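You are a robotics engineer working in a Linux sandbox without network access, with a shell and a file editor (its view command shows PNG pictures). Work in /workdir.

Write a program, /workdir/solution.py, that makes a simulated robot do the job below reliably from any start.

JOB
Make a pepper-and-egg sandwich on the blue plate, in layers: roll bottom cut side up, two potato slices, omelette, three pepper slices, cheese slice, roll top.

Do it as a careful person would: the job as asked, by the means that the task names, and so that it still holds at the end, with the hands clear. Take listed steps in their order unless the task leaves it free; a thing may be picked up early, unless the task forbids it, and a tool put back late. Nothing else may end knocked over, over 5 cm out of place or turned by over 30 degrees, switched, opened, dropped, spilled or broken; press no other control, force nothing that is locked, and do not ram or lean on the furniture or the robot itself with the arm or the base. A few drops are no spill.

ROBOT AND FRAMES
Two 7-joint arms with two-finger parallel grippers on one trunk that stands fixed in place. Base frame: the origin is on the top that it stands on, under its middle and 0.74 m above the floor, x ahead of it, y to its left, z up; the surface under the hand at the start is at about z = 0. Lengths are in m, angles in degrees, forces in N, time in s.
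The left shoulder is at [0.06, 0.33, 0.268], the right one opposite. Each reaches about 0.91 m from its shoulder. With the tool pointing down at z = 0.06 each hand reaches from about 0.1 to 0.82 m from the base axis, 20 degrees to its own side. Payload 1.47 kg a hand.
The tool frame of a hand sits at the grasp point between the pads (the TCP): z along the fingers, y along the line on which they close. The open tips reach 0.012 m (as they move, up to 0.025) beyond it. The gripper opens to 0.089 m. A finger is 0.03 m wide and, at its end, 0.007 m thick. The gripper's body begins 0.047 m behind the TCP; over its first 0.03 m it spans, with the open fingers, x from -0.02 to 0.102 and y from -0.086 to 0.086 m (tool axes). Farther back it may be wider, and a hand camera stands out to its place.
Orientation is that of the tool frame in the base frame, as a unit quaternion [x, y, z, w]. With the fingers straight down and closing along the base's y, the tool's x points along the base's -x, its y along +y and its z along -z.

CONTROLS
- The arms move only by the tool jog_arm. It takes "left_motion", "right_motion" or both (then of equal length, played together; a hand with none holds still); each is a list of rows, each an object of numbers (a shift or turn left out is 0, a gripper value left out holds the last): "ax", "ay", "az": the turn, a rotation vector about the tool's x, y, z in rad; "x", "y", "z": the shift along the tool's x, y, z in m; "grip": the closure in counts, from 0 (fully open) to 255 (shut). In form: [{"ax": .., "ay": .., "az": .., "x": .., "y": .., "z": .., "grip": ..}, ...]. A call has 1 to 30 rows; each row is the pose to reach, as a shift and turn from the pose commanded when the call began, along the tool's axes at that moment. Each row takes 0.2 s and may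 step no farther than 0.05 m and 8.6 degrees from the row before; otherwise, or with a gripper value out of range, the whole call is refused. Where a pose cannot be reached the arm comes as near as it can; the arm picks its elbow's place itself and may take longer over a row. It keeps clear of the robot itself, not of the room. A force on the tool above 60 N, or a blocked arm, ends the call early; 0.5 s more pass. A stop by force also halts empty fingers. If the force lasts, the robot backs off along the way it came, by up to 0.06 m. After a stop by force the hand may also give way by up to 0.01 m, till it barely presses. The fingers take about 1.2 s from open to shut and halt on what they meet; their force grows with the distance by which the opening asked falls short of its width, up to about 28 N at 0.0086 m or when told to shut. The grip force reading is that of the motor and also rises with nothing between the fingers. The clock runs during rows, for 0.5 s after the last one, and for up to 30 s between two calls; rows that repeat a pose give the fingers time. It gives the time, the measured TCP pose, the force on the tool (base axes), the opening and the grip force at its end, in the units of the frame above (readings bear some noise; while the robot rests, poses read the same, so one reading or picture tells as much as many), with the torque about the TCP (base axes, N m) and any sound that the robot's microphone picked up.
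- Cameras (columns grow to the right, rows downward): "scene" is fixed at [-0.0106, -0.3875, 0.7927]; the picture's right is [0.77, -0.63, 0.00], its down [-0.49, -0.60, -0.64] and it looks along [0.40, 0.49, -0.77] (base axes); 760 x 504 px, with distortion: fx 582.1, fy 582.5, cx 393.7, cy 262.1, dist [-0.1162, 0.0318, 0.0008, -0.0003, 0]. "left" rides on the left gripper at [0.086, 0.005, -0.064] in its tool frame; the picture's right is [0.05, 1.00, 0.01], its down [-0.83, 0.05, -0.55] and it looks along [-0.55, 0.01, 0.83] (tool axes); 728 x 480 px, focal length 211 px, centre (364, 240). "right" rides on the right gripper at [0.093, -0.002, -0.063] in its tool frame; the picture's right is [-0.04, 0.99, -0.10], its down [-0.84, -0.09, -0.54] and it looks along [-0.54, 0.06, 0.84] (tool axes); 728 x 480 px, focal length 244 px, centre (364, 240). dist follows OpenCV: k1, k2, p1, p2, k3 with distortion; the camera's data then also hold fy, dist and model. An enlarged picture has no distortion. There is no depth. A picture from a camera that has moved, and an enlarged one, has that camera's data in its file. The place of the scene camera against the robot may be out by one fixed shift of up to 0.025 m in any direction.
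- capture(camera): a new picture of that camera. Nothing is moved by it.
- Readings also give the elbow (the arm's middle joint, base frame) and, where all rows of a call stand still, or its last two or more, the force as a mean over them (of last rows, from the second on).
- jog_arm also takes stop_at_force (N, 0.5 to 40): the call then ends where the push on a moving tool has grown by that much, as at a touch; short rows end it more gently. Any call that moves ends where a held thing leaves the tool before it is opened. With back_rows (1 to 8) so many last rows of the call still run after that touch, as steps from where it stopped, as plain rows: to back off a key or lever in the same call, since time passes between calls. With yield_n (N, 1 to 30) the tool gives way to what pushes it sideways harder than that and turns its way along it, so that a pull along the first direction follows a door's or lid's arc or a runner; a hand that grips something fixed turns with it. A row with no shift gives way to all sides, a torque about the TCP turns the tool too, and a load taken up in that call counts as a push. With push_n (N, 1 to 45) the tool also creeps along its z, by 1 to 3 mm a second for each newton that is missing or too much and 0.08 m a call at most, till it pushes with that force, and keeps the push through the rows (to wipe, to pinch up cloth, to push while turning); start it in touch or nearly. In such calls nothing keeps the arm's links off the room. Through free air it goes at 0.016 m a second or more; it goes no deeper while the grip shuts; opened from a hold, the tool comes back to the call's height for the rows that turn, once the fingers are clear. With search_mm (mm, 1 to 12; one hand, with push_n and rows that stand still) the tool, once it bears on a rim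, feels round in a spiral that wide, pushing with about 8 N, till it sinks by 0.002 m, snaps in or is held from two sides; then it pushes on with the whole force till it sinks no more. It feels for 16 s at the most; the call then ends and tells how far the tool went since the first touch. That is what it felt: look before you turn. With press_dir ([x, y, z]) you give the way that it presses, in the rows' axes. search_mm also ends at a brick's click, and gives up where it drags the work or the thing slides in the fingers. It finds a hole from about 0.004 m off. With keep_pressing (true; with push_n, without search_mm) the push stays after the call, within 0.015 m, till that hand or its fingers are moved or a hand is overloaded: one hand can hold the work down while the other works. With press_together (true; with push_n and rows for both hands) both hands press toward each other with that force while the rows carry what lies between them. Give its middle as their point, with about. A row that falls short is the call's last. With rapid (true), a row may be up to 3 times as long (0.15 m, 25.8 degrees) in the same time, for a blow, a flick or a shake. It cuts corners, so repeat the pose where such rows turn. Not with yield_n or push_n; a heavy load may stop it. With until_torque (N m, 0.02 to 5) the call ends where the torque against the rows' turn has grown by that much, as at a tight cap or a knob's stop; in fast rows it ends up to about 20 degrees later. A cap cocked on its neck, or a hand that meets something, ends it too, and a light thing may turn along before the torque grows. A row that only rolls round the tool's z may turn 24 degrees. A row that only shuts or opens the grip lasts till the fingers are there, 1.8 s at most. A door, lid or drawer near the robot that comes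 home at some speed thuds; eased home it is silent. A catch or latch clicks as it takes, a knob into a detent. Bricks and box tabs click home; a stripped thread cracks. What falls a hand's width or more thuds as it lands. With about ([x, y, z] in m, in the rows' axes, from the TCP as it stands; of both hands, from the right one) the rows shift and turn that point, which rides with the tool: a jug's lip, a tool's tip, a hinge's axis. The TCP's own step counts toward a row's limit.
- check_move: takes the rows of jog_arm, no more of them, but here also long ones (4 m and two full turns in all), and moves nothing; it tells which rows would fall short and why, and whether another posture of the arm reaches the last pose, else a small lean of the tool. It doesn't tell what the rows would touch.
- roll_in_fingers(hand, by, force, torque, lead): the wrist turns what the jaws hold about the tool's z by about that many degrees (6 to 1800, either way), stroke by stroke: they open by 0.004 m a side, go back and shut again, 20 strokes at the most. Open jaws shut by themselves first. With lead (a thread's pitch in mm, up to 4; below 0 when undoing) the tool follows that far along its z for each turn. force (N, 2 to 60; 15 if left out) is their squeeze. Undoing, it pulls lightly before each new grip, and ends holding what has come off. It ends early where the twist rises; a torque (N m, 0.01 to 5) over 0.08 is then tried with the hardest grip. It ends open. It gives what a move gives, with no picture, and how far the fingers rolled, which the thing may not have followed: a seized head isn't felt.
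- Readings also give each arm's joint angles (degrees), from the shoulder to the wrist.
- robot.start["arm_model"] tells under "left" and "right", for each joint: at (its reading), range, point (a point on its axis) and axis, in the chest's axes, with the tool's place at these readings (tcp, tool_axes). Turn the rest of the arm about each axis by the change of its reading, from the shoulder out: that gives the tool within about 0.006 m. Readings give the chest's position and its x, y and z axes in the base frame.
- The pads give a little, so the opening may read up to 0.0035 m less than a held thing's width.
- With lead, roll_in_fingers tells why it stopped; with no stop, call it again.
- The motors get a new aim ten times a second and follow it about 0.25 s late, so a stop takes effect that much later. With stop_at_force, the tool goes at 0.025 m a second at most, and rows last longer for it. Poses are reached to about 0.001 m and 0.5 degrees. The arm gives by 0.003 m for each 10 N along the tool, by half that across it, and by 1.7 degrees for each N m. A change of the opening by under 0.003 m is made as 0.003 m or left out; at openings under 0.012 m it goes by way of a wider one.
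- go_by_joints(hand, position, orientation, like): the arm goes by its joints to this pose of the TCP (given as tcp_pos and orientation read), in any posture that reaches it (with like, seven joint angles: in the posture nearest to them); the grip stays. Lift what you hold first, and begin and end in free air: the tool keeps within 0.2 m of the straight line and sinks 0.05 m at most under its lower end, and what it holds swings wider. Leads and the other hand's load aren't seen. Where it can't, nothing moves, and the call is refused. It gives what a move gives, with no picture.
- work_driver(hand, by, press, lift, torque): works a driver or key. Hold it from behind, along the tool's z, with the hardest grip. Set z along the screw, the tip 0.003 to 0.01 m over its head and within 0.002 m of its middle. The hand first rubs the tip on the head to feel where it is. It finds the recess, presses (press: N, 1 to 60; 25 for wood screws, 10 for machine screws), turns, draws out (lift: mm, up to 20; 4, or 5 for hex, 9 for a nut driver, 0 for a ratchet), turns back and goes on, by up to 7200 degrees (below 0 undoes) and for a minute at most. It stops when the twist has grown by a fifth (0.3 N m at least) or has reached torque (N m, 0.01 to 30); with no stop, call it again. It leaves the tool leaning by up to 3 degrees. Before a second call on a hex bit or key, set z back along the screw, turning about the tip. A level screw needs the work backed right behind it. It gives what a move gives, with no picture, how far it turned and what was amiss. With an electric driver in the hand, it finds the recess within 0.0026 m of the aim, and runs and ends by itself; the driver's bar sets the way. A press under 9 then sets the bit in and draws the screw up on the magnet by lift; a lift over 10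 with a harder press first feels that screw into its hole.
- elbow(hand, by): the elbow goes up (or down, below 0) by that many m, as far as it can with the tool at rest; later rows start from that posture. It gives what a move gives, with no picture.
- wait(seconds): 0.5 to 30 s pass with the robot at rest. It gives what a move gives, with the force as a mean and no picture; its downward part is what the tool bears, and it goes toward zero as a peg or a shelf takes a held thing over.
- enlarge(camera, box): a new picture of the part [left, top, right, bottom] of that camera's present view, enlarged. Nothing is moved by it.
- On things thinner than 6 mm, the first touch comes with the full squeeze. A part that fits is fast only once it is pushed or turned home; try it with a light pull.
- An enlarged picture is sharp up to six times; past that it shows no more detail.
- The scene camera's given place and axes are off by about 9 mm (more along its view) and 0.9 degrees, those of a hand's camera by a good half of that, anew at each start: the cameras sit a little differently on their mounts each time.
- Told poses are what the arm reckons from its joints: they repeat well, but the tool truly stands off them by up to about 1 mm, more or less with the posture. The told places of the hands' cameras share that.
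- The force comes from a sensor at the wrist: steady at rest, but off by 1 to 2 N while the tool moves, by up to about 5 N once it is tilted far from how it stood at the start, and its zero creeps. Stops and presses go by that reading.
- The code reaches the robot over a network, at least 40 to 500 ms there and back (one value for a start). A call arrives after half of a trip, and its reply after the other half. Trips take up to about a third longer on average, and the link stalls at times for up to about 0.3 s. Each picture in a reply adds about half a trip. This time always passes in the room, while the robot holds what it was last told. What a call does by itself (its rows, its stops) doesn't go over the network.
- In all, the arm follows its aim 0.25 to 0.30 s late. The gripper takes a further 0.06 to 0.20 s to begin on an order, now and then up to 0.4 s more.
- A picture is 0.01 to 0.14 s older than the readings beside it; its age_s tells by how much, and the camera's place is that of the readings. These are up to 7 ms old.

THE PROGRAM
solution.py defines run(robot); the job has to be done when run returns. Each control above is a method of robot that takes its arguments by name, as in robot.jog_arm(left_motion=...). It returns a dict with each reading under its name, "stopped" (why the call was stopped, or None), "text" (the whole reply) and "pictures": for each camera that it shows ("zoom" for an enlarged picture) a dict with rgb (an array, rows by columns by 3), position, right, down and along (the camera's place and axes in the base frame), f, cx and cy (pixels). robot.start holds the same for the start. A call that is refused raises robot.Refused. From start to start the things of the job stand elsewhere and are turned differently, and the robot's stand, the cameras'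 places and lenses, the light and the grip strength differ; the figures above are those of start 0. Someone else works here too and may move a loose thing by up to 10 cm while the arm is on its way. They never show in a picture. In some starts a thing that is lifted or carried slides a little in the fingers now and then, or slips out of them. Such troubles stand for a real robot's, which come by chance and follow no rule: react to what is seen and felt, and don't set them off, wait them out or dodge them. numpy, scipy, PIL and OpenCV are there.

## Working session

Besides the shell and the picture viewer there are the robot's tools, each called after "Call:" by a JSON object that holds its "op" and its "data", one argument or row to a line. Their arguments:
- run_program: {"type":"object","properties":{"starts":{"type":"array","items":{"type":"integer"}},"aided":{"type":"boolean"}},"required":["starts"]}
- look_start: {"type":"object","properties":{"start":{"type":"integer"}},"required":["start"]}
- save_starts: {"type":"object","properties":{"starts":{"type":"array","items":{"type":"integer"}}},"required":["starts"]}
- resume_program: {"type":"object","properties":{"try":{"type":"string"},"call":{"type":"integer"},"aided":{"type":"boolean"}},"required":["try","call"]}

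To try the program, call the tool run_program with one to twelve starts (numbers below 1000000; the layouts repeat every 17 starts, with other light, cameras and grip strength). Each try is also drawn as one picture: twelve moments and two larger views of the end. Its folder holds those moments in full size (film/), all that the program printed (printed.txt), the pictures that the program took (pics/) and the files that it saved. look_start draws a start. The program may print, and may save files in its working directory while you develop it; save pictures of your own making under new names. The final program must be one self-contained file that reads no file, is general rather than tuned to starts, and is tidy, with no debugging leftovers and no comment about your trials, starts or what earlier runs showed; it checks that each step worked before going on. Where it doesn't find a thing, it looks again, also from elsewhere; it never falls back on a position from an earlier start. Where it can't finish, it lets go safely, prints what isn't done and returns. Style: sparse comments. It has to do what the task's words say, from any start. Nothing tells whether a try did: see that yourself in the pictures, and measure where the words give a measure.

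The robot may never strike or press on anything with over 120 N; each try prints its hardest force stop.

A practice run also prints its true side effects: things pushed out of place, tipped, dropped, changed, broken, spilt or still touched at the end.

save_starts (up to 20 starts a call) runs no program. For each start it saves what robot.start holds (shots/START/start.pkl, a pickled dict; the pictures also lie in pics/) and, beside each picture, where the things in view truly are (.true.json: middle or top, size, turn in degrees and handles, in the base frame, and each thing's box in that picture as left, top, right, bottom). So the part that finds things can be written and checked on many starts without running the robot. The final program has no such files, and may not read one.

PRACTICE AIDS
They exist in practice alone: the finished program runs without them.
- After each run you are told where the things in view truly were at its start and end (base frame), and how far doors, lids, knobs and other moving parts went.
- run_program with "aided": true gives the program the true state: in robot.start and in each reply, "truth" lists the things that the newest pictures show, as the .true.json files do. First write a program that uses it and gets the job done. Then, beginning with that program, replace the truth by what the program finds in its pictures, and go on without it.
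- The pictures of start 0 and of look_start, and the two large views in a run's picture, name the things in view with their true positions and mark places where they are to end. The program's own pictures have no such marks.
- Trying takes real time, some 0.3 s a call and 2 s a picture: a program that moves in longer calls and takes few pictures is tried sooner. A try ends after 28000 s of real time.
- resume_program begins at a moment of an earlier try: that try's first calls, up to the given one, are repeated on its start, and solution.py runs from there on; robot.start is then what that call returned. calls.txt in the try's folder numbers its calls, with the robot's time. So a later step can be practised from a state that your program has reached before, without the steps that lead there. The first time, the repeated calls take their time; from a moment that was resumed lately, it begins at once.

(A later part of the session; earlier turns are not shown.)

```bash
cd /workdir; cat dev/p2_task.py | sed -n 520,851p
```

```text
                gaps = np.clip(rooms / 2, 2.5 * MM, (7, 3.5)[self.tried.total() // 2 % 2] * MM)
                merit = (min(*rooms, 12 * MM, 3 * rooms.min() - 7 * MM) - cost - 0.3 * abs(shift)
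                         - 2.5 * MM * self.tried[angle, shift] ** 2)
                grips.append(Grip(merit, rooms.min(), (angle, shift), foot + rot[:, 1] * (gaps[1] - gaps[0]) / 2,
                                  rot, width, width + gaps.sum()))
        return max(grips, key=lambda grip: grip.merit)

    def clashes(self, pos, rot):
        """Whether the gripper's body would meet something in that pose."""
        points = pos + UNDERSIDE @ rot.T
        return any(np.any((thing.distance(points) < 0.008) & (points[:, 2] < thing.top + 4 * MM))
                   for thing in self.things + self.stack)

    def twists(self, grip):
        """The turns of the tool against a grip in which the hand can make it, the handiest first."""
        tilt = np.degrees(np.arcsin(grip.rot[2, 1]))
        twists = [turn(np.sign(tilt) * righting, "x") @ turn(flip) @ turn(lean, "y")
                  for righting in np.arange(0, abs(tilt) + 1, 15)
                  for flip in (0, 180) for lean in (-30, -25, -20, -10, 0, 10, 20, 30)]

        def cost(twist):
            return (slant(twist) / 8 + 12 * abs(twist[1, 2]) + max(slant(grip.rot @ twist) - 30, 0) / 4
                    + self.hand.awkwardness(grip.foot, grip.rot @ twist))

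        for twist in sorted(twists, key=cost):
            rot = grip.rot @ twist
            hover, pos = (grip.tcp(rot, height, grip.opening) for height in (0.05, 0))
            if not self.clashes(pos, rot) and self.hand.reaches([above(hover, TRAVEL_HEIGHT), hover, pos], rot):
                yield twist

    def choose_hand(self, grip):
        """Takes a hand that can make the grip and returns its twist; others where a move has fallen short."""
        for hand in sorted(self.hands_for(grip.foot), key=lambda hand: hand.shortfalls):
            self.use(hand)
            hand.rise()
            hand.raise_elbow()
            twists = list(islice(self.twists(grip), hand.shortfalls + 1))
            if twists:
                return twists[-1]
        raise Setback(f"no hand reaches {grip.foot.round(3)}")

    def confirm(self, thing, sure):
        """Measures the thing anew from close by, unless the sandwich hides it."""
        views = self.unhidden([self.hand.look()], thing.peak)
        if support(thing, views)[1] < 0.4:
            return thing
        score, seen = refit(thing, views, slack((4, 4, 0.7), (0.5, 0.5), 4, 0.02), (3, 2, 1.5, 1),
                            LENGTHWISE if self.tried.total() < 3 else (0,))
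        if score < sure or np.linalg.norm(seen.pos - thing.pos) > 0.007:
            self.lose(thing, thing.pos, "is no longer where it was seen")
        return seen

    def clear_height(self, thing):
        """How far over the thing's underside open fingers are clear of it and of what towers beside it."""
        return max([thing.size[2]] + [other.top - thing.foot + 0.05 * np.sin(np.radians(thing.tilt))
                                      for other in self.stack + self.blocks if other.distance([thing.pos])[0] < 0.06])

    def nudge(self, thing, grip):
        """Pushes or drags the thing away from the ledge that a finger has come down on."""
        hand, across = self.hand, self.hand.rot[:, 1] * [1, 1, 0]
        rooms = {side: self.room(thing, grip.foot[None] + side * across * (grip.opening / 2 + FINGER_THICKNESS))
                 for side in (-1, 1)}
        side = max(rooms, key=rooms.get) if min(rooms.values()) < 5 * MM else hand.free_side()
        clear = (grip.opening - grip.width) / 2 + FINGER_THICKNESS + 1.5 * MM
        ahead = grip.foot + side * across * (grip.opening / 2 + clear)
        delicate = self.plate.covers(thing.pos) or any(block.distance([ahead])[0] < 0.025 for block in self.blocks)
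        if rooms[side] > clear + 0.01 or not delicate:
            hand.feel(hand.pos + side * across * clear + UP * 0.5 * MM, 3.0, 3 * MM)
            hand.feel(hand.pos - UP * 4 * MM)
            hand.feel(hand.pos + side * across * 0.012 - UP * MM, 6.0, 3 * MM)

    def slide_out(self, thing):
        """With the finger tips on a fallen slice, draws it to where it lies flat with room for them, if need be."""
        flat = lying(thing.kind, thing.pos - UP * (thing.peak - thing.top), thing.yaw, thing.size)
        edge, slope = flat.to_base(flat.corners()), thing.rot[2, 1]
        spots = flat.to_base(np.array([[x * FINGER_WIDTH / 2, y * (thing.size[1] / 2 + 0.017), 0]
                                       for x in (-1, 1) for y in (-1, 1)]))

        def cost(shift):
            swept = np.vstack([edge + share * shift for share in (0.25, 0.5, 0.75, 1)])
            overlap = sum((max(-other.distance(spots + shift).min(), 0) + 4 * max(-other.distance(swept).min(), 0))
                          * (0.4 if other.kind is LID else 1)
                          for other in self.things + self.blocks if other is not thing)
            leaning = max(0.02 * abs(slope) + slope * shift @ flat.rot[:, 1], 0)
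            ease = max(hand.ease(flat.pos + shift) for hand in self.hands)
            return overlap + 2 * leaning + 0.15 * np.linalg.norm(shift) - 0.4 * min(ease, 0)

        best = min((turn(flat.yaw + angle)[:, 0] * length for angle in range(0, 360, 30)
                    for length in (0, 0.025, 0.045, 0.07)), key=cost)
        if best.any() and self.slides < 4:
            self.slides += 1
            self.tried.clear()
            with suppress(OutOfReach):
                self.hand.glide(self.hand.pos + flat.pos - thing.pos + best, step=1.5 * MM, push_n=2.5,
                                press_dir=(-self.hand.rot[2]).tolist())
            self.hand.glide(self.hand.pos + UP * 0.03)
            self.lose(thing, thing.pos, "was hemmed in")

    def roll_opening(self, kind, width, share):
        """The opening for a roll half, with the finger tips at that share of its height. A dent counts little."""
        width = self.roll_widths[kind] = max(width, self.roll_widths[kind] - 0.6 * MM)
        if kind is LID:
            width *= np.interp(share, *zip(*DOME))
        return width - PINCH[kind] - min(self.deeper, 6 * MM)

    def pick(self, thing):
        """Grips the thing; returns its pose in the tool's frame."""
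        grip = self.plan_grip(thing)
        self.tried[grip.manner] += 1
        twist = self.choose_hand(grip)
        hand, height, rot = self.hand, thing.size[2], grip.rot @ twist
        clear = self.clear_height(thing)
        hand.travel(grip.tcp(rot, max(height + 0.04, clear + 0.015), OPEN), rot)
        seen = self.confirm(thing, SURE - 0.1)
        change = seen.rot @ thing.rot.T
        grip = replace(grip, foot=seen.pos + change @ (grip.foot - thing.pos), rot=change @ grip.rot,
                       width=grip.width * np.sqrt(seen.size[1] / thing.size[1]))
        thing.pos, thing.rot = seen.pos, seen.rot

        rot, up = grip.rot @ twist, thing.rot[:, 2]
        asked = grip.width - PINCH[thing.kind]
        closed = asked + 2.5 * MM
        if thing.kind is CHEESE:
            hand.set_opening(NARROW)
            hand.move(grip.tcp(rot, clear + 0.008, NARROW), rot, 0.02)
            if not hand.feel(grip.tcp(rot, -2 * MM, NARROW)):
                self.lose(thing, thing.pos, "is not felt where it was seen")
            error = up * ((hand.pos - grip.tcp(rot, height, NARROW)) @ up)
            grip.foot, thing.pos = grip.foot + error, thing.pos + error
            lower_edge = thing.pos[2] - abs(thing.rot[2, 1]) * thing.size[1] / 2
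            fallen = lower_edge < self.board + 0.016 and not self.plate.covers(thing.pos)
            if fallen:
                self.slide_out(thing)
            hand.move(hand.pos + up * 0.003)
            if fallen and grip.room < 0.009:
                hand.set_opening(grip.opening + 0.008)  # eases its neighbours aside
            hand.set_opening(grip.opening)
            touched = hand.feel(grip.tcp(rot, 0, closed))
        else:
            hand.set_opening(grip.opening)
            hand.move(grip.tcp(rot, clear + 0.006, grip.opening), rot, 0.02)
            touched = hand.feel(grip.tcp(rot, -3.5 * MM, grip.opening), step=2 * MM)
        short = (hand.pos - grip.tcp(rot, 0, grip.opening)) @ up
        if touched and short > 0.3 * height + 0.5 * MM + 1.5 * MM * self.tried.total():
            if thing.kind is not CHEESE or short > 1.5 * height:  # a lower finger would push the block under it
                self.nudge(thing, grip)
            self.lose(thing, thing.pos, "has something in the fingers' way")
        if thing.kind in self.roll_widths:
            asked = closed = self.roll_opening(thing.kind, grip.width, short / height)
        spare = 0.6 * MM if thing.kind in (CHEESE, LID) or short > 4 * MM else 2 * MM
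        uphill = rot[:, 1] * np.clip(6 * rot[2, 1], -1, 1) * PINCH[thing.kind] / 2  # so it stays on what it leans on
        if touched:
            hand.move(hand.pos + up * (tip_reach(closed) - tip_reach(grip.opening) + spare) + uphill)
        elif thing.kind is not CHEESE:
            hand.move(grip.tcp(rot, spare, closed) + uphill)
        self.confirm(thing, SURE - 0.25)
        if not hand.pinch(asked):
            hand.set_opening(grip.opening)
            self.lose(thing, thing.pos, "was not caught")
        self.things.remove(thing)
        held = replace(thing, pos=hand.rot.T @ (thing.pos - hand.pos) * [1, 0, 1], rot=hand.rot.T @ thing.rot)
        hand.glide(hand.pos + up * 1.5 * MM)  # the jaws may shift as they take the weight
        hand.settle()
        self.deeper += np.interp(hand.squeeze, (0.5, 3), (2.5 * MM, 0))  # after a faint grip, any next one is firmer
        return held

    # -------- placing

    def in_hand(self, held):
        return replace(held, pos=self.hand.pos + self.hand.rot @ held.pos, rot=self.hand.rot @ held.rot)

    def carry(self, held, pos, rot, step, heading=None):
        for _ in range(3):
            arrived = self.hand.glide(pos, rot, step, heading)
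            if not arrived:
                self.hand.settle()
            if not self.hand.holds():
                self.slipped = True
                self.lose(held, self.hand.pos, "slipped out of the fingers")
            if arrived:
                return
        raise Setback(f"the {held.kind.name} cannot be carried on")

    def level(self, kind):
        return max([thing.top for thing in self.stack if thing.kind is not kind] + [self.plate.foot + FLOOR])

    def target(self, thing, part):
        """Where that part is to lie: over the roll's axis, spaced from what is already there of its layer.
        A slice that stands on edge is to lean so that it tips over."""
        base = self.laid.get(0, self.plate)
        axis = base.rot[:, 0] * (1 if base.rot[:, 0] @ self.onward > 0 else -1)
        drifts = [(other.pos - base.pos) @ axis - PARTS[index][1]
                  for index, other in self.laid.items() if other.kind is thing.kind]
        along = PARTS[part][1] + np.mean(drifts or 0)
        pos = np.r_[(base.pos + along * axis)[:2], self.level(thing.kind) + thing.size[2] / 2]
        rot = turn(base.yaw + 90 * (thing.kind is PEPPER)) @ turn(35 * (thing.size[2] > thing.size[1]), "x")
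        return replace(thing, pos=pos, rot=rot)

    def lies_well(self, thing, target):
        leeway = min(1 + 0.2 * self.tried.total(), 2)
        return (np.linalg.norm(thing.pos - target.pos) < 0.007 * leeway and max(thing.tilt, target.tilt) < 6
                and (thing.kind is POTATO or abs(wrap(thing.yaw - target.yaw)) < 9 * leeway))

    def tool_pose(self, held, target):
        """The handier of the tool's two poses that lay the thing there."""
        rot = target.rot @ held.rot.T
        if held.kind is POTATO:  # any turn will do, so the fingers keep to the roll's sides
            rot = turn(wrap(target.yaw - np.degrees(np.arctan2(rot[1, 0], rot[0, 0])))) @ rot
        rot = min((rot, turn(180) @ rot), key=lambda option: self.hand.awkwardness(target.pos, option))
        return target.pos - rot @ held.pos, rot

    def bring(self, held, pos, rot):
        """Carries the thing over a place, clear of all that stands about, and along the sandwich at the end."""
        thing = self.in_hand(held)
        height = self.hand.pos[2] - thing.to_base(thing.corners(SLAB))[:, 2].min() + 0.018 + max(
            self.board + 0.025, *(other.peak for other in self.things + self.stack))
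        if self.hand.pos[2] < height - 0.004:
            self.carry(held, above(self.hand.pos, height), None, 0.015)
        goal, heading = above(pos, self.hand.pos[2]), turn(self.plate.yaw)[:, 0]
        try:
            if not self.hand.is_at(goal, rot):
                self.carry(held, goal, rot, 0.04, heading)
        except OutOfReach:
            for pose in self.hand.detour(goal, rot):
                self.carry(held, *pose, 0.04)

    def lay(self, held, pos, rot):
        """Sets the thing down by touch and lets go; returns where it was left."""
        hand = self.hand
        self.bring(held, pos, rot)
        self.carry(held, pos + UP * 0.009, rot, 0.01)
        hand.feel(pos - UP * 0.007, 1.8, 1.2 * MM)
        thing = self.in_hand(held)
        hand.glide(hand.pos + UP * 0.6 * MM)
        hand.set_opening(max(hand.opening, held.size[1]) + 0.008)
        hand.move(hand.pos - hand.rot[:, 2] * 0.065, step=0.015)
        hand.set_opening(OPEN)
        return thing

    def place(self, held, target):
        """Brings the thing lengthwise over the plate, sees that the plate is still there, and lays it.
        If it comes off the sandwich, the hand goes aside instead to see that the layer under it is in order."""
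        hand, origin = self.hand, (self.hand.pos, self.hand.rot)
        pos, rot = self.tool_pose(held, target)
        halt, watched = self.tool_pose(held, replace(target, rot=turn(self.plate.yaw))), [self.plate]
        if self.top_layer and self.plate.covers(self.in_hand(held).pos):
            halt = max((pos + side * 0.075 * self.plate.rot[:, 1] for side in (-1, 1)),
                       key=lambda place: 20 * hand.ease(place) - hand.awkwardness(place, rot) + 2 * place[0]), rot
            watched += self.top_layer
        try:
            self.bring(held, *halt)
            views = [hand.look().without([self.in_hand(held)])]
            if self.doubts < 2 and any(self.is_gone(thing, views, 0.4) for thing in watched):
                self.doubts += 1
                raise Setback("the sandwich is not as it was left")
            return self.lay(held, pos, rot)
        except Setback:
            if hand.holds():
                self.things.append(self.lay(held, *origin))
                self.look_around(target.pos)
            raise

    def check(self, thing, target):
        """Looks how the thing has come to lie; returns it if that will do."""
        if abs(thing.pos[2] - target.pos[2]) > 6.5 * MM:
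            self.lose(thing, target.pos, "did not touch down at the height expected")
        thing = lying(thing.kind, np.r_[thing.pos[:2], target.pos[2]], thing.yaw, thing.size)
        score, thing = refit(thing, [self.hand.look()], slack((5, 5, 1), (1, 1), 5, 0.005), shifts=LENGTHWISE)
        if score < SURE - 0.15:
            self.lose(thing, target.pos, "is not seen where it was laid")
        if not self.lies_well(thing, target):
            self.lose(thing, target.pos, "lies askew")
        return thing

    def choose_thing(self, part):
        """One that already lies on the plate, else the one with the most room round it."""
        self.find(PLATE)
        things = self.find(PARTS[part][0])
        nearest = min(things, key=lambda thing: np.linalg.norm(thing.pos - self.target(thing, part).pos))
        if self.plate.covers(nearest.pos):
            return nearest
        return max(things, key=lambda thing: self.plan_grip(thing).merit)

    def add(self, part):
        """Lays the part, unless it already lies well and did not fall there."""
        thing = self.choose_thing(part)
        target = self.target(thing, part)
        if self.lies_well(thing, target) and not self.slipped:
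            self.things.remove(thing)
        else:
            self.slipped = False
            thing = self.check(self.place(self.pick(thing), target), target)
        self.laid[part] = thing
        self.tried.clear()
        self.doubts, self.deeper = 0, 0.0
        for hand in self.hands:
            hand.shortfalls = 0

    def to_do(self):
        return [part for part in range(len(PARTS)) if part not in self.laid]

    def build(self):
        setbacks = Counter()
        while self.to_do():
            part = self.to_do()[0]
            try:
                if self.plate is None:
                    self.first_survey()
                self.add(part)
            except Setback as setback:
                setbacks[part] += 1
                self.let_go()
                if setbacks[part] == 10:
                    raise
                print(f"Trying again: {setback}.")

    def withdraw(self):
        for hand in sorted(self.hands, key=lambda hand: hand is not self.hand):
            hand.move(above(hand.pos, 0.25))
            hand.travel(*hand.home)


def run(robot):
    cook = Cook(robot)
    try:
        cook.build()
    except (Setback, NotSeen) as trouble:
        print(f"Not finished: {trouble}. Still to be laid: {', '.join(PARTS[part][0].name for part in cook.to_do())}.")
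    try:
        cook.withdraw()
    except Setback as trouble:
        print(f"The hands are not back at their resting places: {trouble}.")
```

```bash
cd /workdir; cat dev/p1_vision.py; cat dev/p3_dev.py
```

```text
"""Builds a pepper-and-egg sandwich on the blue plate, guided by the hand cameras and by touch."""
from collections import Counter
from contextlib import suppress
from copy import copy
from dataclasses import dataclass, replace
from itertools import combinations, islice

import cv2
import numpy as np
from scipy import fft, ndimage
from scipy.spatial.transform import Rotation

MM = 0.001
UP = np.array([0.0, 0.0, 1.0])
DOWNWARD = np.diag([-1.0, 1.0, -1.0])
OPEN = 0.0887


def turn(degrees, axis="z"):
    return Rotation.from_euler(axis, degrees, degrees=True).as_matrix()


def spin(vector):
    return Rotation.from_rotvec(vector).as_matrix()


def slant(rot):
    return np.degrees(np.arccos(min(abs(rot[2, 2]), 1.0)))


def wrap(degrees, period=180):
    return (degrees + period / 2) % period - period / 2


def tip_reach(opening):
    """How far the finger tips stand beyond the TCP; they swing on 55 mm links."""
    return np.sqrt(0.055 ** 2 - (opening / 2 - 0.009) ** 2) - 0.0297


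# ---------------------------------------------------------------- things

@dataclass(frozen=True)
class Kind:
    name: str
    size: tuple                        # usual length, width and height
    squareness: float                  # exponent of the outline, a superellipse
    rings: tuple                       # (share of the height, share of the outline) of what shows as its edge
    tint: tuple                        # usual redness and yellowness, then their spreads
    rough: float = 1.2 * MM            # how far the true outline strays from the model
    contrast: tuple = (0.7, 1.5, 1.0)  # what brightness, redness and yellowness count for at its edge
    vary: float = 0.04                 # by what share its size may differ
    bare: float = 50                   # the percentage of its face that is free of glare and of other things


DOME = tuple((h, (1 - h ** 2.4) ** (1 / 2.4)) for h in (0, 0.25, 0.45, 0.62, 0.76, 0.87, 0.95, 0.99))
FACE, SLAB = ((1, 1),), ((0, 1), (1, 1))
PILLOW = ((0.25, 1), (0.9, 1), (1, 0.95))
BOTTOM = Kind("roll bottom", (0.160, 0.058, 0.017), 3.0, FACE, (0.15, 0.32, 0.08, 0.12))
POTATO = Kind("potato slice", (0.061, 0.043, 0.011), 2.0, ((0.97, 0.97),), (0.24, 0.58, 0.10, 0.17), 1.5 * MM)
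OMELETTE = Kind("omelette", (0.139, 0.056, 0.015), 5.0, PILLOW, (0.2, 0.85, 0.11, 0.25), 2.5 * MM)
PEPPER = Kind("pepper slice", (0.063, 0.019, 0.009), 4.0, PILLOW, (1.25, 0.75, 0.25, 0.35), 1.5 * MM, (0, 1, 0),
              bare=10)
CHEESE = Kind("cheese slice", (0.125, 0.050, 0.005), 40.0, ((0.9, 1),), (0.32, 0.85, 0.12, 0.35))
BLOCK = Kind("cheddar block", (0.086, 0.035, 0.024), 20.0, SLAB, CHEESE.tint, vary=0.08)
LID = Kind("roll top", (0.160, 0.058, 0.027), 3.0, DOME, (0.39, 0.65, 0.10, 0.2), 1.5 * MM)
PLATE = Kind("blue plate", (0.228, 0.139, 0.017), 2.0, ((0.72, 1), (0.84, 1)), (-0.22, -0.36, 0.15, 0.15),
             contrast=(0.1, 1, 1), bare=20)
GRIDDLE = Kind("griddle", (0.252, 0.234, 0.013), 14.0, ((0.9, 1),), (0.05, 0.05, 0.15, 0.15), 3 * MM,
               vary=0.09, bare=20)


@dataclass(eq=False)
class Thing:
    kind: Kind
    pos: np.ndarray
    rot: np.ndarray
    size: np.ndarray

    @property
    def yaw(self):
        return np.degrees(np.arctan2(self.rot[1, 0], self.rot[0, 0]))

    @property
    def tilt(self):
        return slant(self.rot)

    @property
    def top(self):
        return self.pos[2] + self.size[2] / 2

    @property
    def foot(self):
        return self.pos[2] - self.size[2] / 2

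    @property
    def peak(self):
        return self.pos[2] + np.abs(self.rot[2]) @ self.size / 2

    def ring(self):
        angle = np.linspace(0, 2 * np.pi, 48, endpoint=False)
        circle = np.c_[np.cos(angle), np.sin(angle)]
        return circle / np.linalg.norm(circle, self.kind.squareness, axis=1, keepdims=True) * self.size[:2] / 2

    def corners(self, rings=None):
        ring = self.ring()
        return np.vstack([np.c_[ring * share, np.full(len(ring), (height - 0.5) * self.size[2])]
                          for height, share in rings or self.kind.rings])

    def to_base(self, points):
        return points @ self.rot.T + self.pos

    def distance(self, points):
        """How far the points lie outside the footprint; below 0 inside."""
        hull = cv2.convexHull((self.to_base(self.corners(SLAB))[:, :2] / MM).astype(np.float32))
        return np.array([-cv2.pointPolygonTest(hull, (x / MM, y / MM), True) * MM for x, y, *_ in points])

    def unrolled(self):
        """The same thing rolled about its length till it lies flat or stands on edge."""
        along, across = self.rot[:, 0], turn(self.yaw)[:, 1]
        order = [0, 1, 2] if abs(self.rot[:, 1] @ across) > 0.57 else [0, 2, 1]
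        return replace(self, rot=np.c_[along, across, np.cross(along, across)], size=self.size[order])

    def covers(self, point):
        return self.distance([point])[0] < 0


def lying(kind, pos, yaw, size=None):
    return Thing(kind, np.array(pos, float), turn(yaw), np.array(kind.size if size is None else size))


# ---------------------------------------------------------------- seeing

@dataclass(eq=False)
class Mount:
    """Place and axes of a hand's camera in its tool frame."""
    pos: np.ndarray
    rot: np.ndarray


class View:
    """A picture from a hand's camera, with a mask of what the gripper leaves free."""

    def __init__(self, picture, mount, tool_pos, tool_rot, opening):
        self.mount, self.tool_pos, self.tool_rot = mount, tool_pos, tool_rot
        self.f, self.centre = picture["f"], np.array([picture["cx"], picture["cy"]]) - 0.5
        self.rgb = cv2.GaussianBlur(picture["rgb"].astype(np.float32), (0, 0), 0.7) + 20
        self.free = np.zeros(self.rgb.shape[:2], np.uint8)
        self.free[3:-3, 3:-3] = 1
        tip, inner = tip_reach(opening), opening / 2
        for side in (-1, 1):
            for ys, zs in (((inner - 0.001, inner + 0.011), (tip - 0.045, tip + 0.001)),
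                           ((inner - 0.005, inner + 0.04), (-0.065, tip - 0.04)),
                           ((0, 0.07), (-0.08, -0.055))):
                box = np.array([[x, side * y, z] for x in (-0.016, 0.016) for y in ys for z in zs])
                self.blank(self.free, box @ tool_rot.T + tool_pos)

    @property
    def pos(self):
        return self.tool_pos + self.tool_rot @ self.mount.pos

    @property
    def rot(self):
        return self.tool_rot @ self.mount.rot

    def project(self, points):
        local = (points - self.pos) @ self.rot
        return np.clip(self.centre + self.f * local[..., :2] / np.maximum(local[..., 2:], MM), -4000, 4000)

    def blank(self, mask, points):
        hull = cv2.convexHull(self.project(points).round().astype(np.int32))
        cv2.fillConvexPoly(mask, hull, 0)
        cv2.polylines(mask, [hull], True, 0, 3)

    def without(self, things):
        """The same view, ignoring what these things cover."""
        view = copy(self)
        view.free = self.free.copy()
        for thing in things:
            self.blank(view.free, thing.to_base(thing.corners(DOME if thing.kind is LID else SLAB)))
        return view


def sample(image, pixels):
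    flat = pixels.astype(np.float32).reshape(len(pixels), -1, 2)
    return cv2.remap(image, flat, None, cv2.INTER_LINEAR, borderMode=cv2.BORDER_REPLICATE).reshape(
        pixels.shape[:-1] + image.shape[2:])


OUTLINE_POINTS = 72
OPPONENTS = np.float32([[1 / 3, 1 / 3, 1 / 3], [1, -1, 0], [0.5, 0.5, -1]]).T  # brightness, redness, yellowness


def outline(thing, view):
    """Points on the visible outline: in the thing's frame, in the picture, and their outward normals."""
    corners = thing.corners()
    hull = cv2.convexHull(view.project(thing.to_base(corners)).astype(np.float32), returnPoints=False)[:, 0]
    loop = corners[np.r_[hull, hull[0]]]
    run = np.r_[0, np.cumsum(np.linalg.norm(np.diff(loop, axis=0) / np.sqrt(thing.size[[0, 1, 1]]), axis=1))]
    at = (np.arange(OUTLINE_POINTS) + 0.5) / OUTLINE_POINTS * run[-1]
    points = np.column_stack([np.interp(at, run, column) for column in loop.T])
    along = np.diff(view.project(thing.to_base(loop)), axis=0)[np.searchsorted(run, at) - 1]
    normals = along[:, ::-1] * [1, -1] / (np.linalg.norm(along, axis=1, keepdims=True) + 1e-9)
    pixels = view.project(thing.to_base(points))
    seen = sample(view.free, pixels) > 0
    return points[seen], pixels[seen], normals[seen]


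def edge_strength(kind, view, pixels, normals, offsets):
    """Colour change across the outline, for each point and each offset along its normal."""
    across = pixels[:, None] + offsets[:, None] * normals[:, None]
    along = (normals[:, ::-1] * [1, -1])[:, None]
    profile = sum(sample(view.rgb, across + k * along) for k in (-1.5, 0, 1.5))
    step = offsets[1] - offsets[0]
    change = ndimage.gaussian_filter1d(profile, 0.7 / step, axis=1, order=1, mode="nearest") / step
    level = ndimage.uniform_filter1d(profile, int(16 / step) | 1, axis=1, mode="nearest")
    if kind is PEPPER:
        level = level[..., :1]
    return np.linalg.norm(change / level @ OPPONENTS * kind.contrast, axis=2)


def edge_equations(thing, view, search):
    """Weighted linear equations that draw the outline to the nearest strong edges."""
    points, pixels, normals = outline(thing, view)
    if len(points) < 8:
        return np.zeros((0, 8)), np.zeros((0, 6)), np.zeros(0), np.zeros(0)
    local = (thing.to_base(points) - view.pos) @ view.rot
    depth = local[:, 2:]
    slope = view.f / depth * np.c_[normals, -np.sum(normals * local[:, :2] / depth, axis=1)]
    scale = np.linalg.norm(slope, axis=1)
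    spread = np.clip(max(search, thing.kind.rough) * scale, 1.2, 16)
    offsets = np.arange(-np.ceil(2.5 * spread.max()) - 2, np.ceil(2.5 * spread.max()) + 2.1, 1 / 3)
    strength = edge_strength(thing.kind, view, pixels, normals, offsets)
    peaks = np.where(strength >= ndimage.maximum_filter1d(strength, 5, axis=1), strength, 0)
    best = np.argmax(np.sqrt(peaks) * np.exp(-0.5 * (offsets / spread[:, None]) ** 2), axis=1)
    found = peaks[np.arange(len(best)), best]
    noise = np.hypot(0.5, scale * thing.kind.rough / 2)[:, None]
    own = slope @ view.rot.T @ thing.rot
    by_thing = np.c_[own, np.cross(points, own), own[:, :2] * points[:, :2]]
    by_mount = np.c_[-slope, np.cross(slope, local)]
    return by_thing / noise, by_mount / noise, offsets[best] / noise[:, 0], 0.25 * found ** 2 / (found ** 2 + 0.02 ** 2)


def slack(shift=(15, 15, 8), tilt=(0.3, 0.3), yaw=15, size=0.04):
    """How far a fit may stray from its first guess, in mm, degrees and shares of the size."""
    return np.r_[np.array(shift) * MM, np.radians([*tilt, yaw]), size, size]


MOUNT_SLACK = np.r_[4 * MM, 4 * MM, 7 * MM, [np.radians(0.5)] * 3]


def fit(things, views, slacks, searches=(5, 3, 2, 1.5, 1, 1), mounts=()):
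    """Moves the things, and the given camera mounts, till their outlines lie on edges in all views."""
    sigma = np.concatenate([*slacks, *[MOUNT_SLACK] * len(mounts)])
    moved = np.zeros(len(sigma))
    first = {part: 8 * i for i, part in enumerate(things)}
    first.update({mount: 8 * len(things) + 6 * i for i, mount in enumerate(mounts)})
    for search in searches:
        blocks = []
        for thing in things:
            for view in views:
                by_thing, by_mount, gap, weight = edge_equations(thing, view, search * MM)
                block = np.zeros((len(gap), len(sigma)))
                block[:, first[thing]:first[thing] + 8] = by_thing
                if view.mount in first:
                    block[:, first[view.mount]:first[view.mount] + 6] = by_mount
                blocks.append((block * sigma, gap, weight))
        matrix, gap, weight = map(np.concatenate, zip(*blocks))
        step = np.zeros(len(sigma))
        for tolerance in (3 * search, 1.5 * search, max(search / 2, 1.2), max(search / 3, 1.2)):
            weighted = matrix.T * weight / (1 + ((gap - matrix @ step) / tolerance) ** 2)
            step = np.linalg.solve(weighted @ matrix + np.eye(len(sigma)), weighted @ gap - moved)
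        moved += step
        for part, start in first.items():
            change = (step * sigma)[start:start + 8]
            part.pos = part.pos + part.rot @ change[:3]
            part.rot = part.rot @ spin(change[3:6])
            if isinstance(part, Thing):
                part.size = part.size * np.r_[1 + change[6:], 1]


def support(thing, views):
    """The share of the visible outline that lies on an edge, and how much of the outline is visible."""
    scores = []
    offsets = np.arange(-8, 8.1, 0.5)
    for view in views:
        points, pixels, normals = outline(thing, view)
        if len(points) >= 8:
            strength = edge_strength(thing.kind, view, pixels, normals, offsets)
            depth = (thing.to_base(points) - view.pos) @ view.rot[:, 2:]
            near = np.abs(offsets) <= 0.7 + thing.kind.rough * view.f / depth
            peak = np.max(strength * near * (strength >= ndimage.maximum_filter1d(strength, 5, axis=1)), axis=1)
            scores.extend(peak ** 2 / (peak ** 2 + (2 * np.median(strength, axis=1)) ** 2 + 0.012 ** 2))
    return np.sum(scores) / max(len(scores), 0.4 * OUTLINE_POINTS), len(scores) / OUTLINE_POINTS


def tint_error(kind, rgb):
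    tint = (np.log(rgb) @ OPPONENTS)[..., 1:]
    return np.sum(((tint - kind.tint[:2]) / kind.tint[2:]) ** 2, axis=-1)


def belief(thing, views):
    """About 1 where outline, colour and size all agree with the pictures; under 0.5 where they don't."""
    errors = []
    for view in views:
        pixels = view.project(thing.to_base(thing.corners(((0.9, 0.35), (0.9, 0.6), (0.9, 0.8)))))
        pixels = pixels[sample(view.free, pixels) > 0]
        if len(pixels) >= 12:
            errors.append(np.percentile(tint_error(thing.kind, sample(view.rgb, pixels)), thing.kind.bare))
    if not errors:
        return 0.0
    misfit = np.abs(np.log(np.sort(thing.size) / np.sort(thing.kind.size))).max()
    return support(thing, views)[0] - 0.015 * np.percentile(errors, 30) - 25 * max(misfit - thing.kind.vary, 0) ** 2


class Plan:
    """The edges and colours that some views show, as seen from above on a level plane."""

    CELL = 2 * MM

    def __init__(self, views, height, area):
        self.height = height
        self.xs, self.ys = np.arange(*area[0], self.CELL), np.arange(*area[1], self.CELL)
        grid = np.stack(np.meshgrid(self.xs, self.ys, height, indexing="ij"), -1)[:, :, 0].astype(np.float32)
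        edges, rgb, total = 0, 1e-3, 1e-5
        for view in views:
            pixels = view.project(grid)
            image = sample(view.rgb, pixels)
            steep = (view.pos[2] - height) / np.linalg.norm(grid - view.pos, axis=2)
            weight = cv2.erode(sample(view.free, pixels), np.ones((3, 3))) * steep ** 4
            shades = np.log(image) @ OPPONENTS * np.float32(Kind.contrast)
            dx, dy = np.gradient(cv2.GaussianBlur(shades, (0, 0), 0.7), axis=(0, 1))
            power = np.sum(dx ** 2 + dy ** 2, axis=2)
            edges = edges + weight * np.sum((dx + 1j * dy) ** 2, axis=2) / (power + 0.025 ** 2)
            rgb, total = rgb + weight[..., None] * image, total + weight
        self.edges, self.rgb = edges / total, rgb / total[..., None]

    def guesses(self, kind, count):
        """The likeliest poses for a kind, by matching its outline and colour at every turn."""
        half = int(0.6 * np.hypot(*kind.size[:2]) / self.CELL) + 3
        shape = [fft.next_fast_len(n + 2 * half) for n in self.edges.shape]
        edges = fft.fft2(self.edges.astype(np.complex64), shape)
        colour = fft.fft2(np.exp(-tint_error(kind, self.rgb) / 8).astype(np.float32), shape)
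        steps = np.arange(half, -half - 1, -1) * self.CELL
        yaws = np.arange(0, 180, 5 if kind.size[0] > 0.1 else 10)
        scores = []
        for yaw in yaws:
            own = (steps[:, None] + 1j * steps) * np.exp(-1j * np.radians(yaw))
            level = np.linalg.norm([2 * own.real / kind.size[0], 2 * own.imag / kind.size[1]], kind.squareness, axis=0)
            dx, dy = np.gradient(level)
            slope = np.hypot(dx, dy) + 1e-9
            band = np.exp(-0.5 * ((level - 1) / slope) ** 2) / np.sqrt(slope)
            match = edges * fft.fft2((band / band.sum() * ((dx - 1j * dy) / slope) ** 2).astype(np.complex64), shape)
            match += colour * fft.fft2(((level < 1) * 0.25 / np.sum(level < 1)).astype(np.float32), shape)
            scores.append(fft.ifft2(match).real[half:half + len(self.xs), half:half + len(self.ys)])
        best, turned = np.max(scores, axis=0), np.argmax(scores, axis=0)
        peaks = sorted(np.argwhere(best == ndimage.maximum_filter(best, 11)), key=lambda p: -best[tuple(p)])
        z = self.height - (outline_share(kind) - 0.5) * kind.size[2]
        return [lying(kind, [self.xs[i], self.ys[j], z], yaws[turned[i, j]]) for i, j in peaks[:count]]


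def outline_share(kind):
    return 0.35 if kind is LID else np.mean([height for height, _ in kind.rings])


def free_slack(thing):
    if thing.kind in (BOTTOM, LID) or thing.tilt > 4:
        return slack(tilt=(10, 6))
    return slack(size=thing.kind.vary)


LENGTHWISE = np.linspace(-0.54, 0.54, 13)  # the long sides of a thing that has slid endwise still match


def refit(thing, views, freedom, searches=(4, 3, 2, 1.5, 1), shifts=(0,)):
    """The best of some fits that begin shifted by shares of the thing's length, as (belief, thing)."""
    fits = [replace(thing, pos=thing.pos + shift * thing.size[0] * thing.rot[:, 0]) for shift in shifts]
    for guess in fits:
        fit([guess], views, [freedom], searches)
    return max(((belief(guess, views), guess) for guess in fits),
               key=lambda pair: pair[0] - np.linalg.norm(pair[1].pos - thing.pos))


def search(kind, views, foot, area, count):
    """Candidates for a kind that lies about at that height in the area, as (belief, thing)."""
    for guess in Plan(views, foot + outline_share(kind) * kind.size[2], area).guesses(kind, count):
        score, thing = refit(guess, views, free_slack(guess),
                             (15, 15, 10, 5, 3) if kind is GRIDDLE else (7, 7, 5, 3, 2, 1.5, 1))
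        if 0.2 < score < 0.85 and kind not in (PLATE, GRIDDLE):
            tipped = refit(thing, views, slack((15, 15, 15), (20, 15), size=0.02), (10, 7, 5, 3, 2, 1.5, 1))
            if tipped[0] > score + 0.06 and tipped[1].tilt > 6:
                score, thing = tipped
        yield score, thing.unrolled() if kind is PEPPER else thing


def red_lumps(views, space):
    """Guesses at pepper slices in any pose, from where in the space the views see red."""
    grid = np.stack(np.meshgrid(*(np.arange(*span, 3 * MM) for span in space), indexing="ij"), -1)
    votes = sum(sample(view.free * np.sign(10 - tint_error(PEPPER, view.rgb)), view.project(grid)) for view in views)
    labels, _ = ndimage.label(votes > 1.5)
    for label in np.flatnonzero(np.bincount(labels.ravel()) > 60)[1:]:
        points = grid[labels == label]
        x, y, z = np.linalg.eigh(np.cov(points.T))[1][:, -1]
        for roll in (0, 60, 120):
            rot = Rotation.from_euler("ZY", [np.arctan2(y, x), -np.arcsin(z)]).as_matrix() @ turn(roll, "x")
            yield Thing(PEPPER, points.mean(axis=0), rot, np.array(PEPPER.size))


# ---- dev logging
import pickle, sys
LOG=[]; TRUTH=[]; TXT=[]
def note(*a): TXT.append(' '.join(map(str,a)))
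def mm(v): return '['+' '.join(f'{x*1000:.1f}' for x in v)+']'
TN={'pepper slice':'roasted pepper slice','blue plate':'blue oval plate','griddle':'black griddle'}
def err(t):
    c=[u for u in TRUTH if u['name']==TN.get(t.kind.name,t.kind.name)]
    s=f'{t.kind.name} {mm(t.pos)} y{t.yaw:.0f} t{t.tilt:.0f} s{mm(t.size[:2])}'
    if not c: return s
    u=min(c,key=lambda u:np.linalg.norm(u['centre']-t.pos))
    return s+f" ERR {mm(t.pos-u['centre'])} y{wrap(t.yaw-u['yaw']):.0f} t{t.tilt-u['tilt']:.0f}"
_look=Hand.look
def look(self):
    class Rb:
        def capture(_,camera):
            r=robot.capture(camera=camera); p=dict(r['pictures'][camera]); p['rgb']=cv2.imencode('.png',p['rgb'])[1]
            TRUTH[:]=[t for t in r.get('truth',[]) if 'size' in t]
            LOG.append(dict(tag=tag,side=camera,pic=p,pos=self.pos,quat=self.read('orientation'),w=self.opening,truth=list(TRUTH),mount=(self.mount.pos,self.mount.rot),fits=[]))
            return r
    tag=sys._getframe(1).f_code.co_name.replace('survey_views','survey')
    robot=self.robot; self.robot=Rb()
    try: v=_look(self)
    finally: self.robot=robot
    v.index=len(LOG)-1
    return v
Hand.look=look
_belief=belief
_refit=refit
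def refit(t0,views,*a,**k):
    b,t=_refit(t0,views,*a,**k); who=sys._getframe(1).f_code.co_name
    if who not in('search','update','<listcomp>','<lambda>','<genexpr>') and len(views)==1:
        note(f'  #{views[-1].index} {who} b{b:.2f} v{support(t,views)[1]:.1f} d{mm((t.pos-t0.pos)@t0.rot)}',err(t)); LOG[views[-1].index]['fits'].append((t.kind.name,t.pos,t.rot,t.size))
    return b,t
def wrapm(cls,name,after):
    f=getattr(cls,name)
    def g(self,*a,**k):
        r=f(self,*a,**k); after(self,r,*a,**k); return r
    setattr(cls,name,g)
def state(h): return f"t{h.reply['time']} {mm(h.pos)} w{h.opening*1000:.1f}/{h.asked*1000:.1f} g{h.squeeze} Fz{h.read('force')[2]}"
wrapm(Hand,'feel',lambda s,r,pos,*a,**k:note('  feel',r,'left',mm(s.pos-pos),state(s)))
wrapm(Hand,'set_opening',lambda s,r,w:sys._getframe(2).f_code.co_name=='pinch' and note('    close',state(s)))
wrapm(Cook,'choose_hand',lambda s,r,g:note(f'GRIP {s.hand.side} {g.manner} merit {g.merit*1000:.1f} gaps {(g.opening-g.width)*1000:.1f} lean {np.degrees(np.arcsin(-r[2,0])):.0f}'))
wrapm(Hand,'pinch',lambda s,r,w,*a:note(f'  pinch {w*1000:.1f}',r,state(s),s.side,s.read('joint angles').round().astype(int)))
wrapm(Hand,'jog',lambda s,r,rows,**k:(not r and not k) and note('  STOP',s.reply['stopped'][:75],state(s)))
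wrapm(Cook,'carry',lambda s,r,h,pos,*a,**k:note('  carry',mm(s.hand.pos-pos),state(s.hand)))
wrapm(Hand,'settle',lambda s,r:note('    settled',state(s)))
wrapm(Hand,'free_side',lambda s,r:note('  free_side',r,state(s)))
def upd(s,r,views,*a,**k):
    note('update',[v.index for v in views])
    TRUTH[:]=sum((LOG[v.index]['truth'] for v in views),[])
    for t in s.things+s.stack:
        note(f'    b{_belief(t,views):.2f}','S' if t in s.stack else '',err(t))
        for v in views: LOG[v.index]['fits'].append((t.kind.name,t.pos,t.rot,t.size))
wrapm(Cook,'update',upd)
_print=print
def print(*a): note('PRINT',*a); _print(*a)
_run=run
def run(robot):
    try: _run(robot)
    finally:
        pickle.dump(LOG,open('log.pkl','wb')); open('notes.txt','w').write('\n'.join(TXT)+'\n')


_build=Cook.build
def build(self):
    try: _build(self)
    finally:
        note('END'); [note('   S',err(t)) for t in self.stack]
Cook.build=build
```

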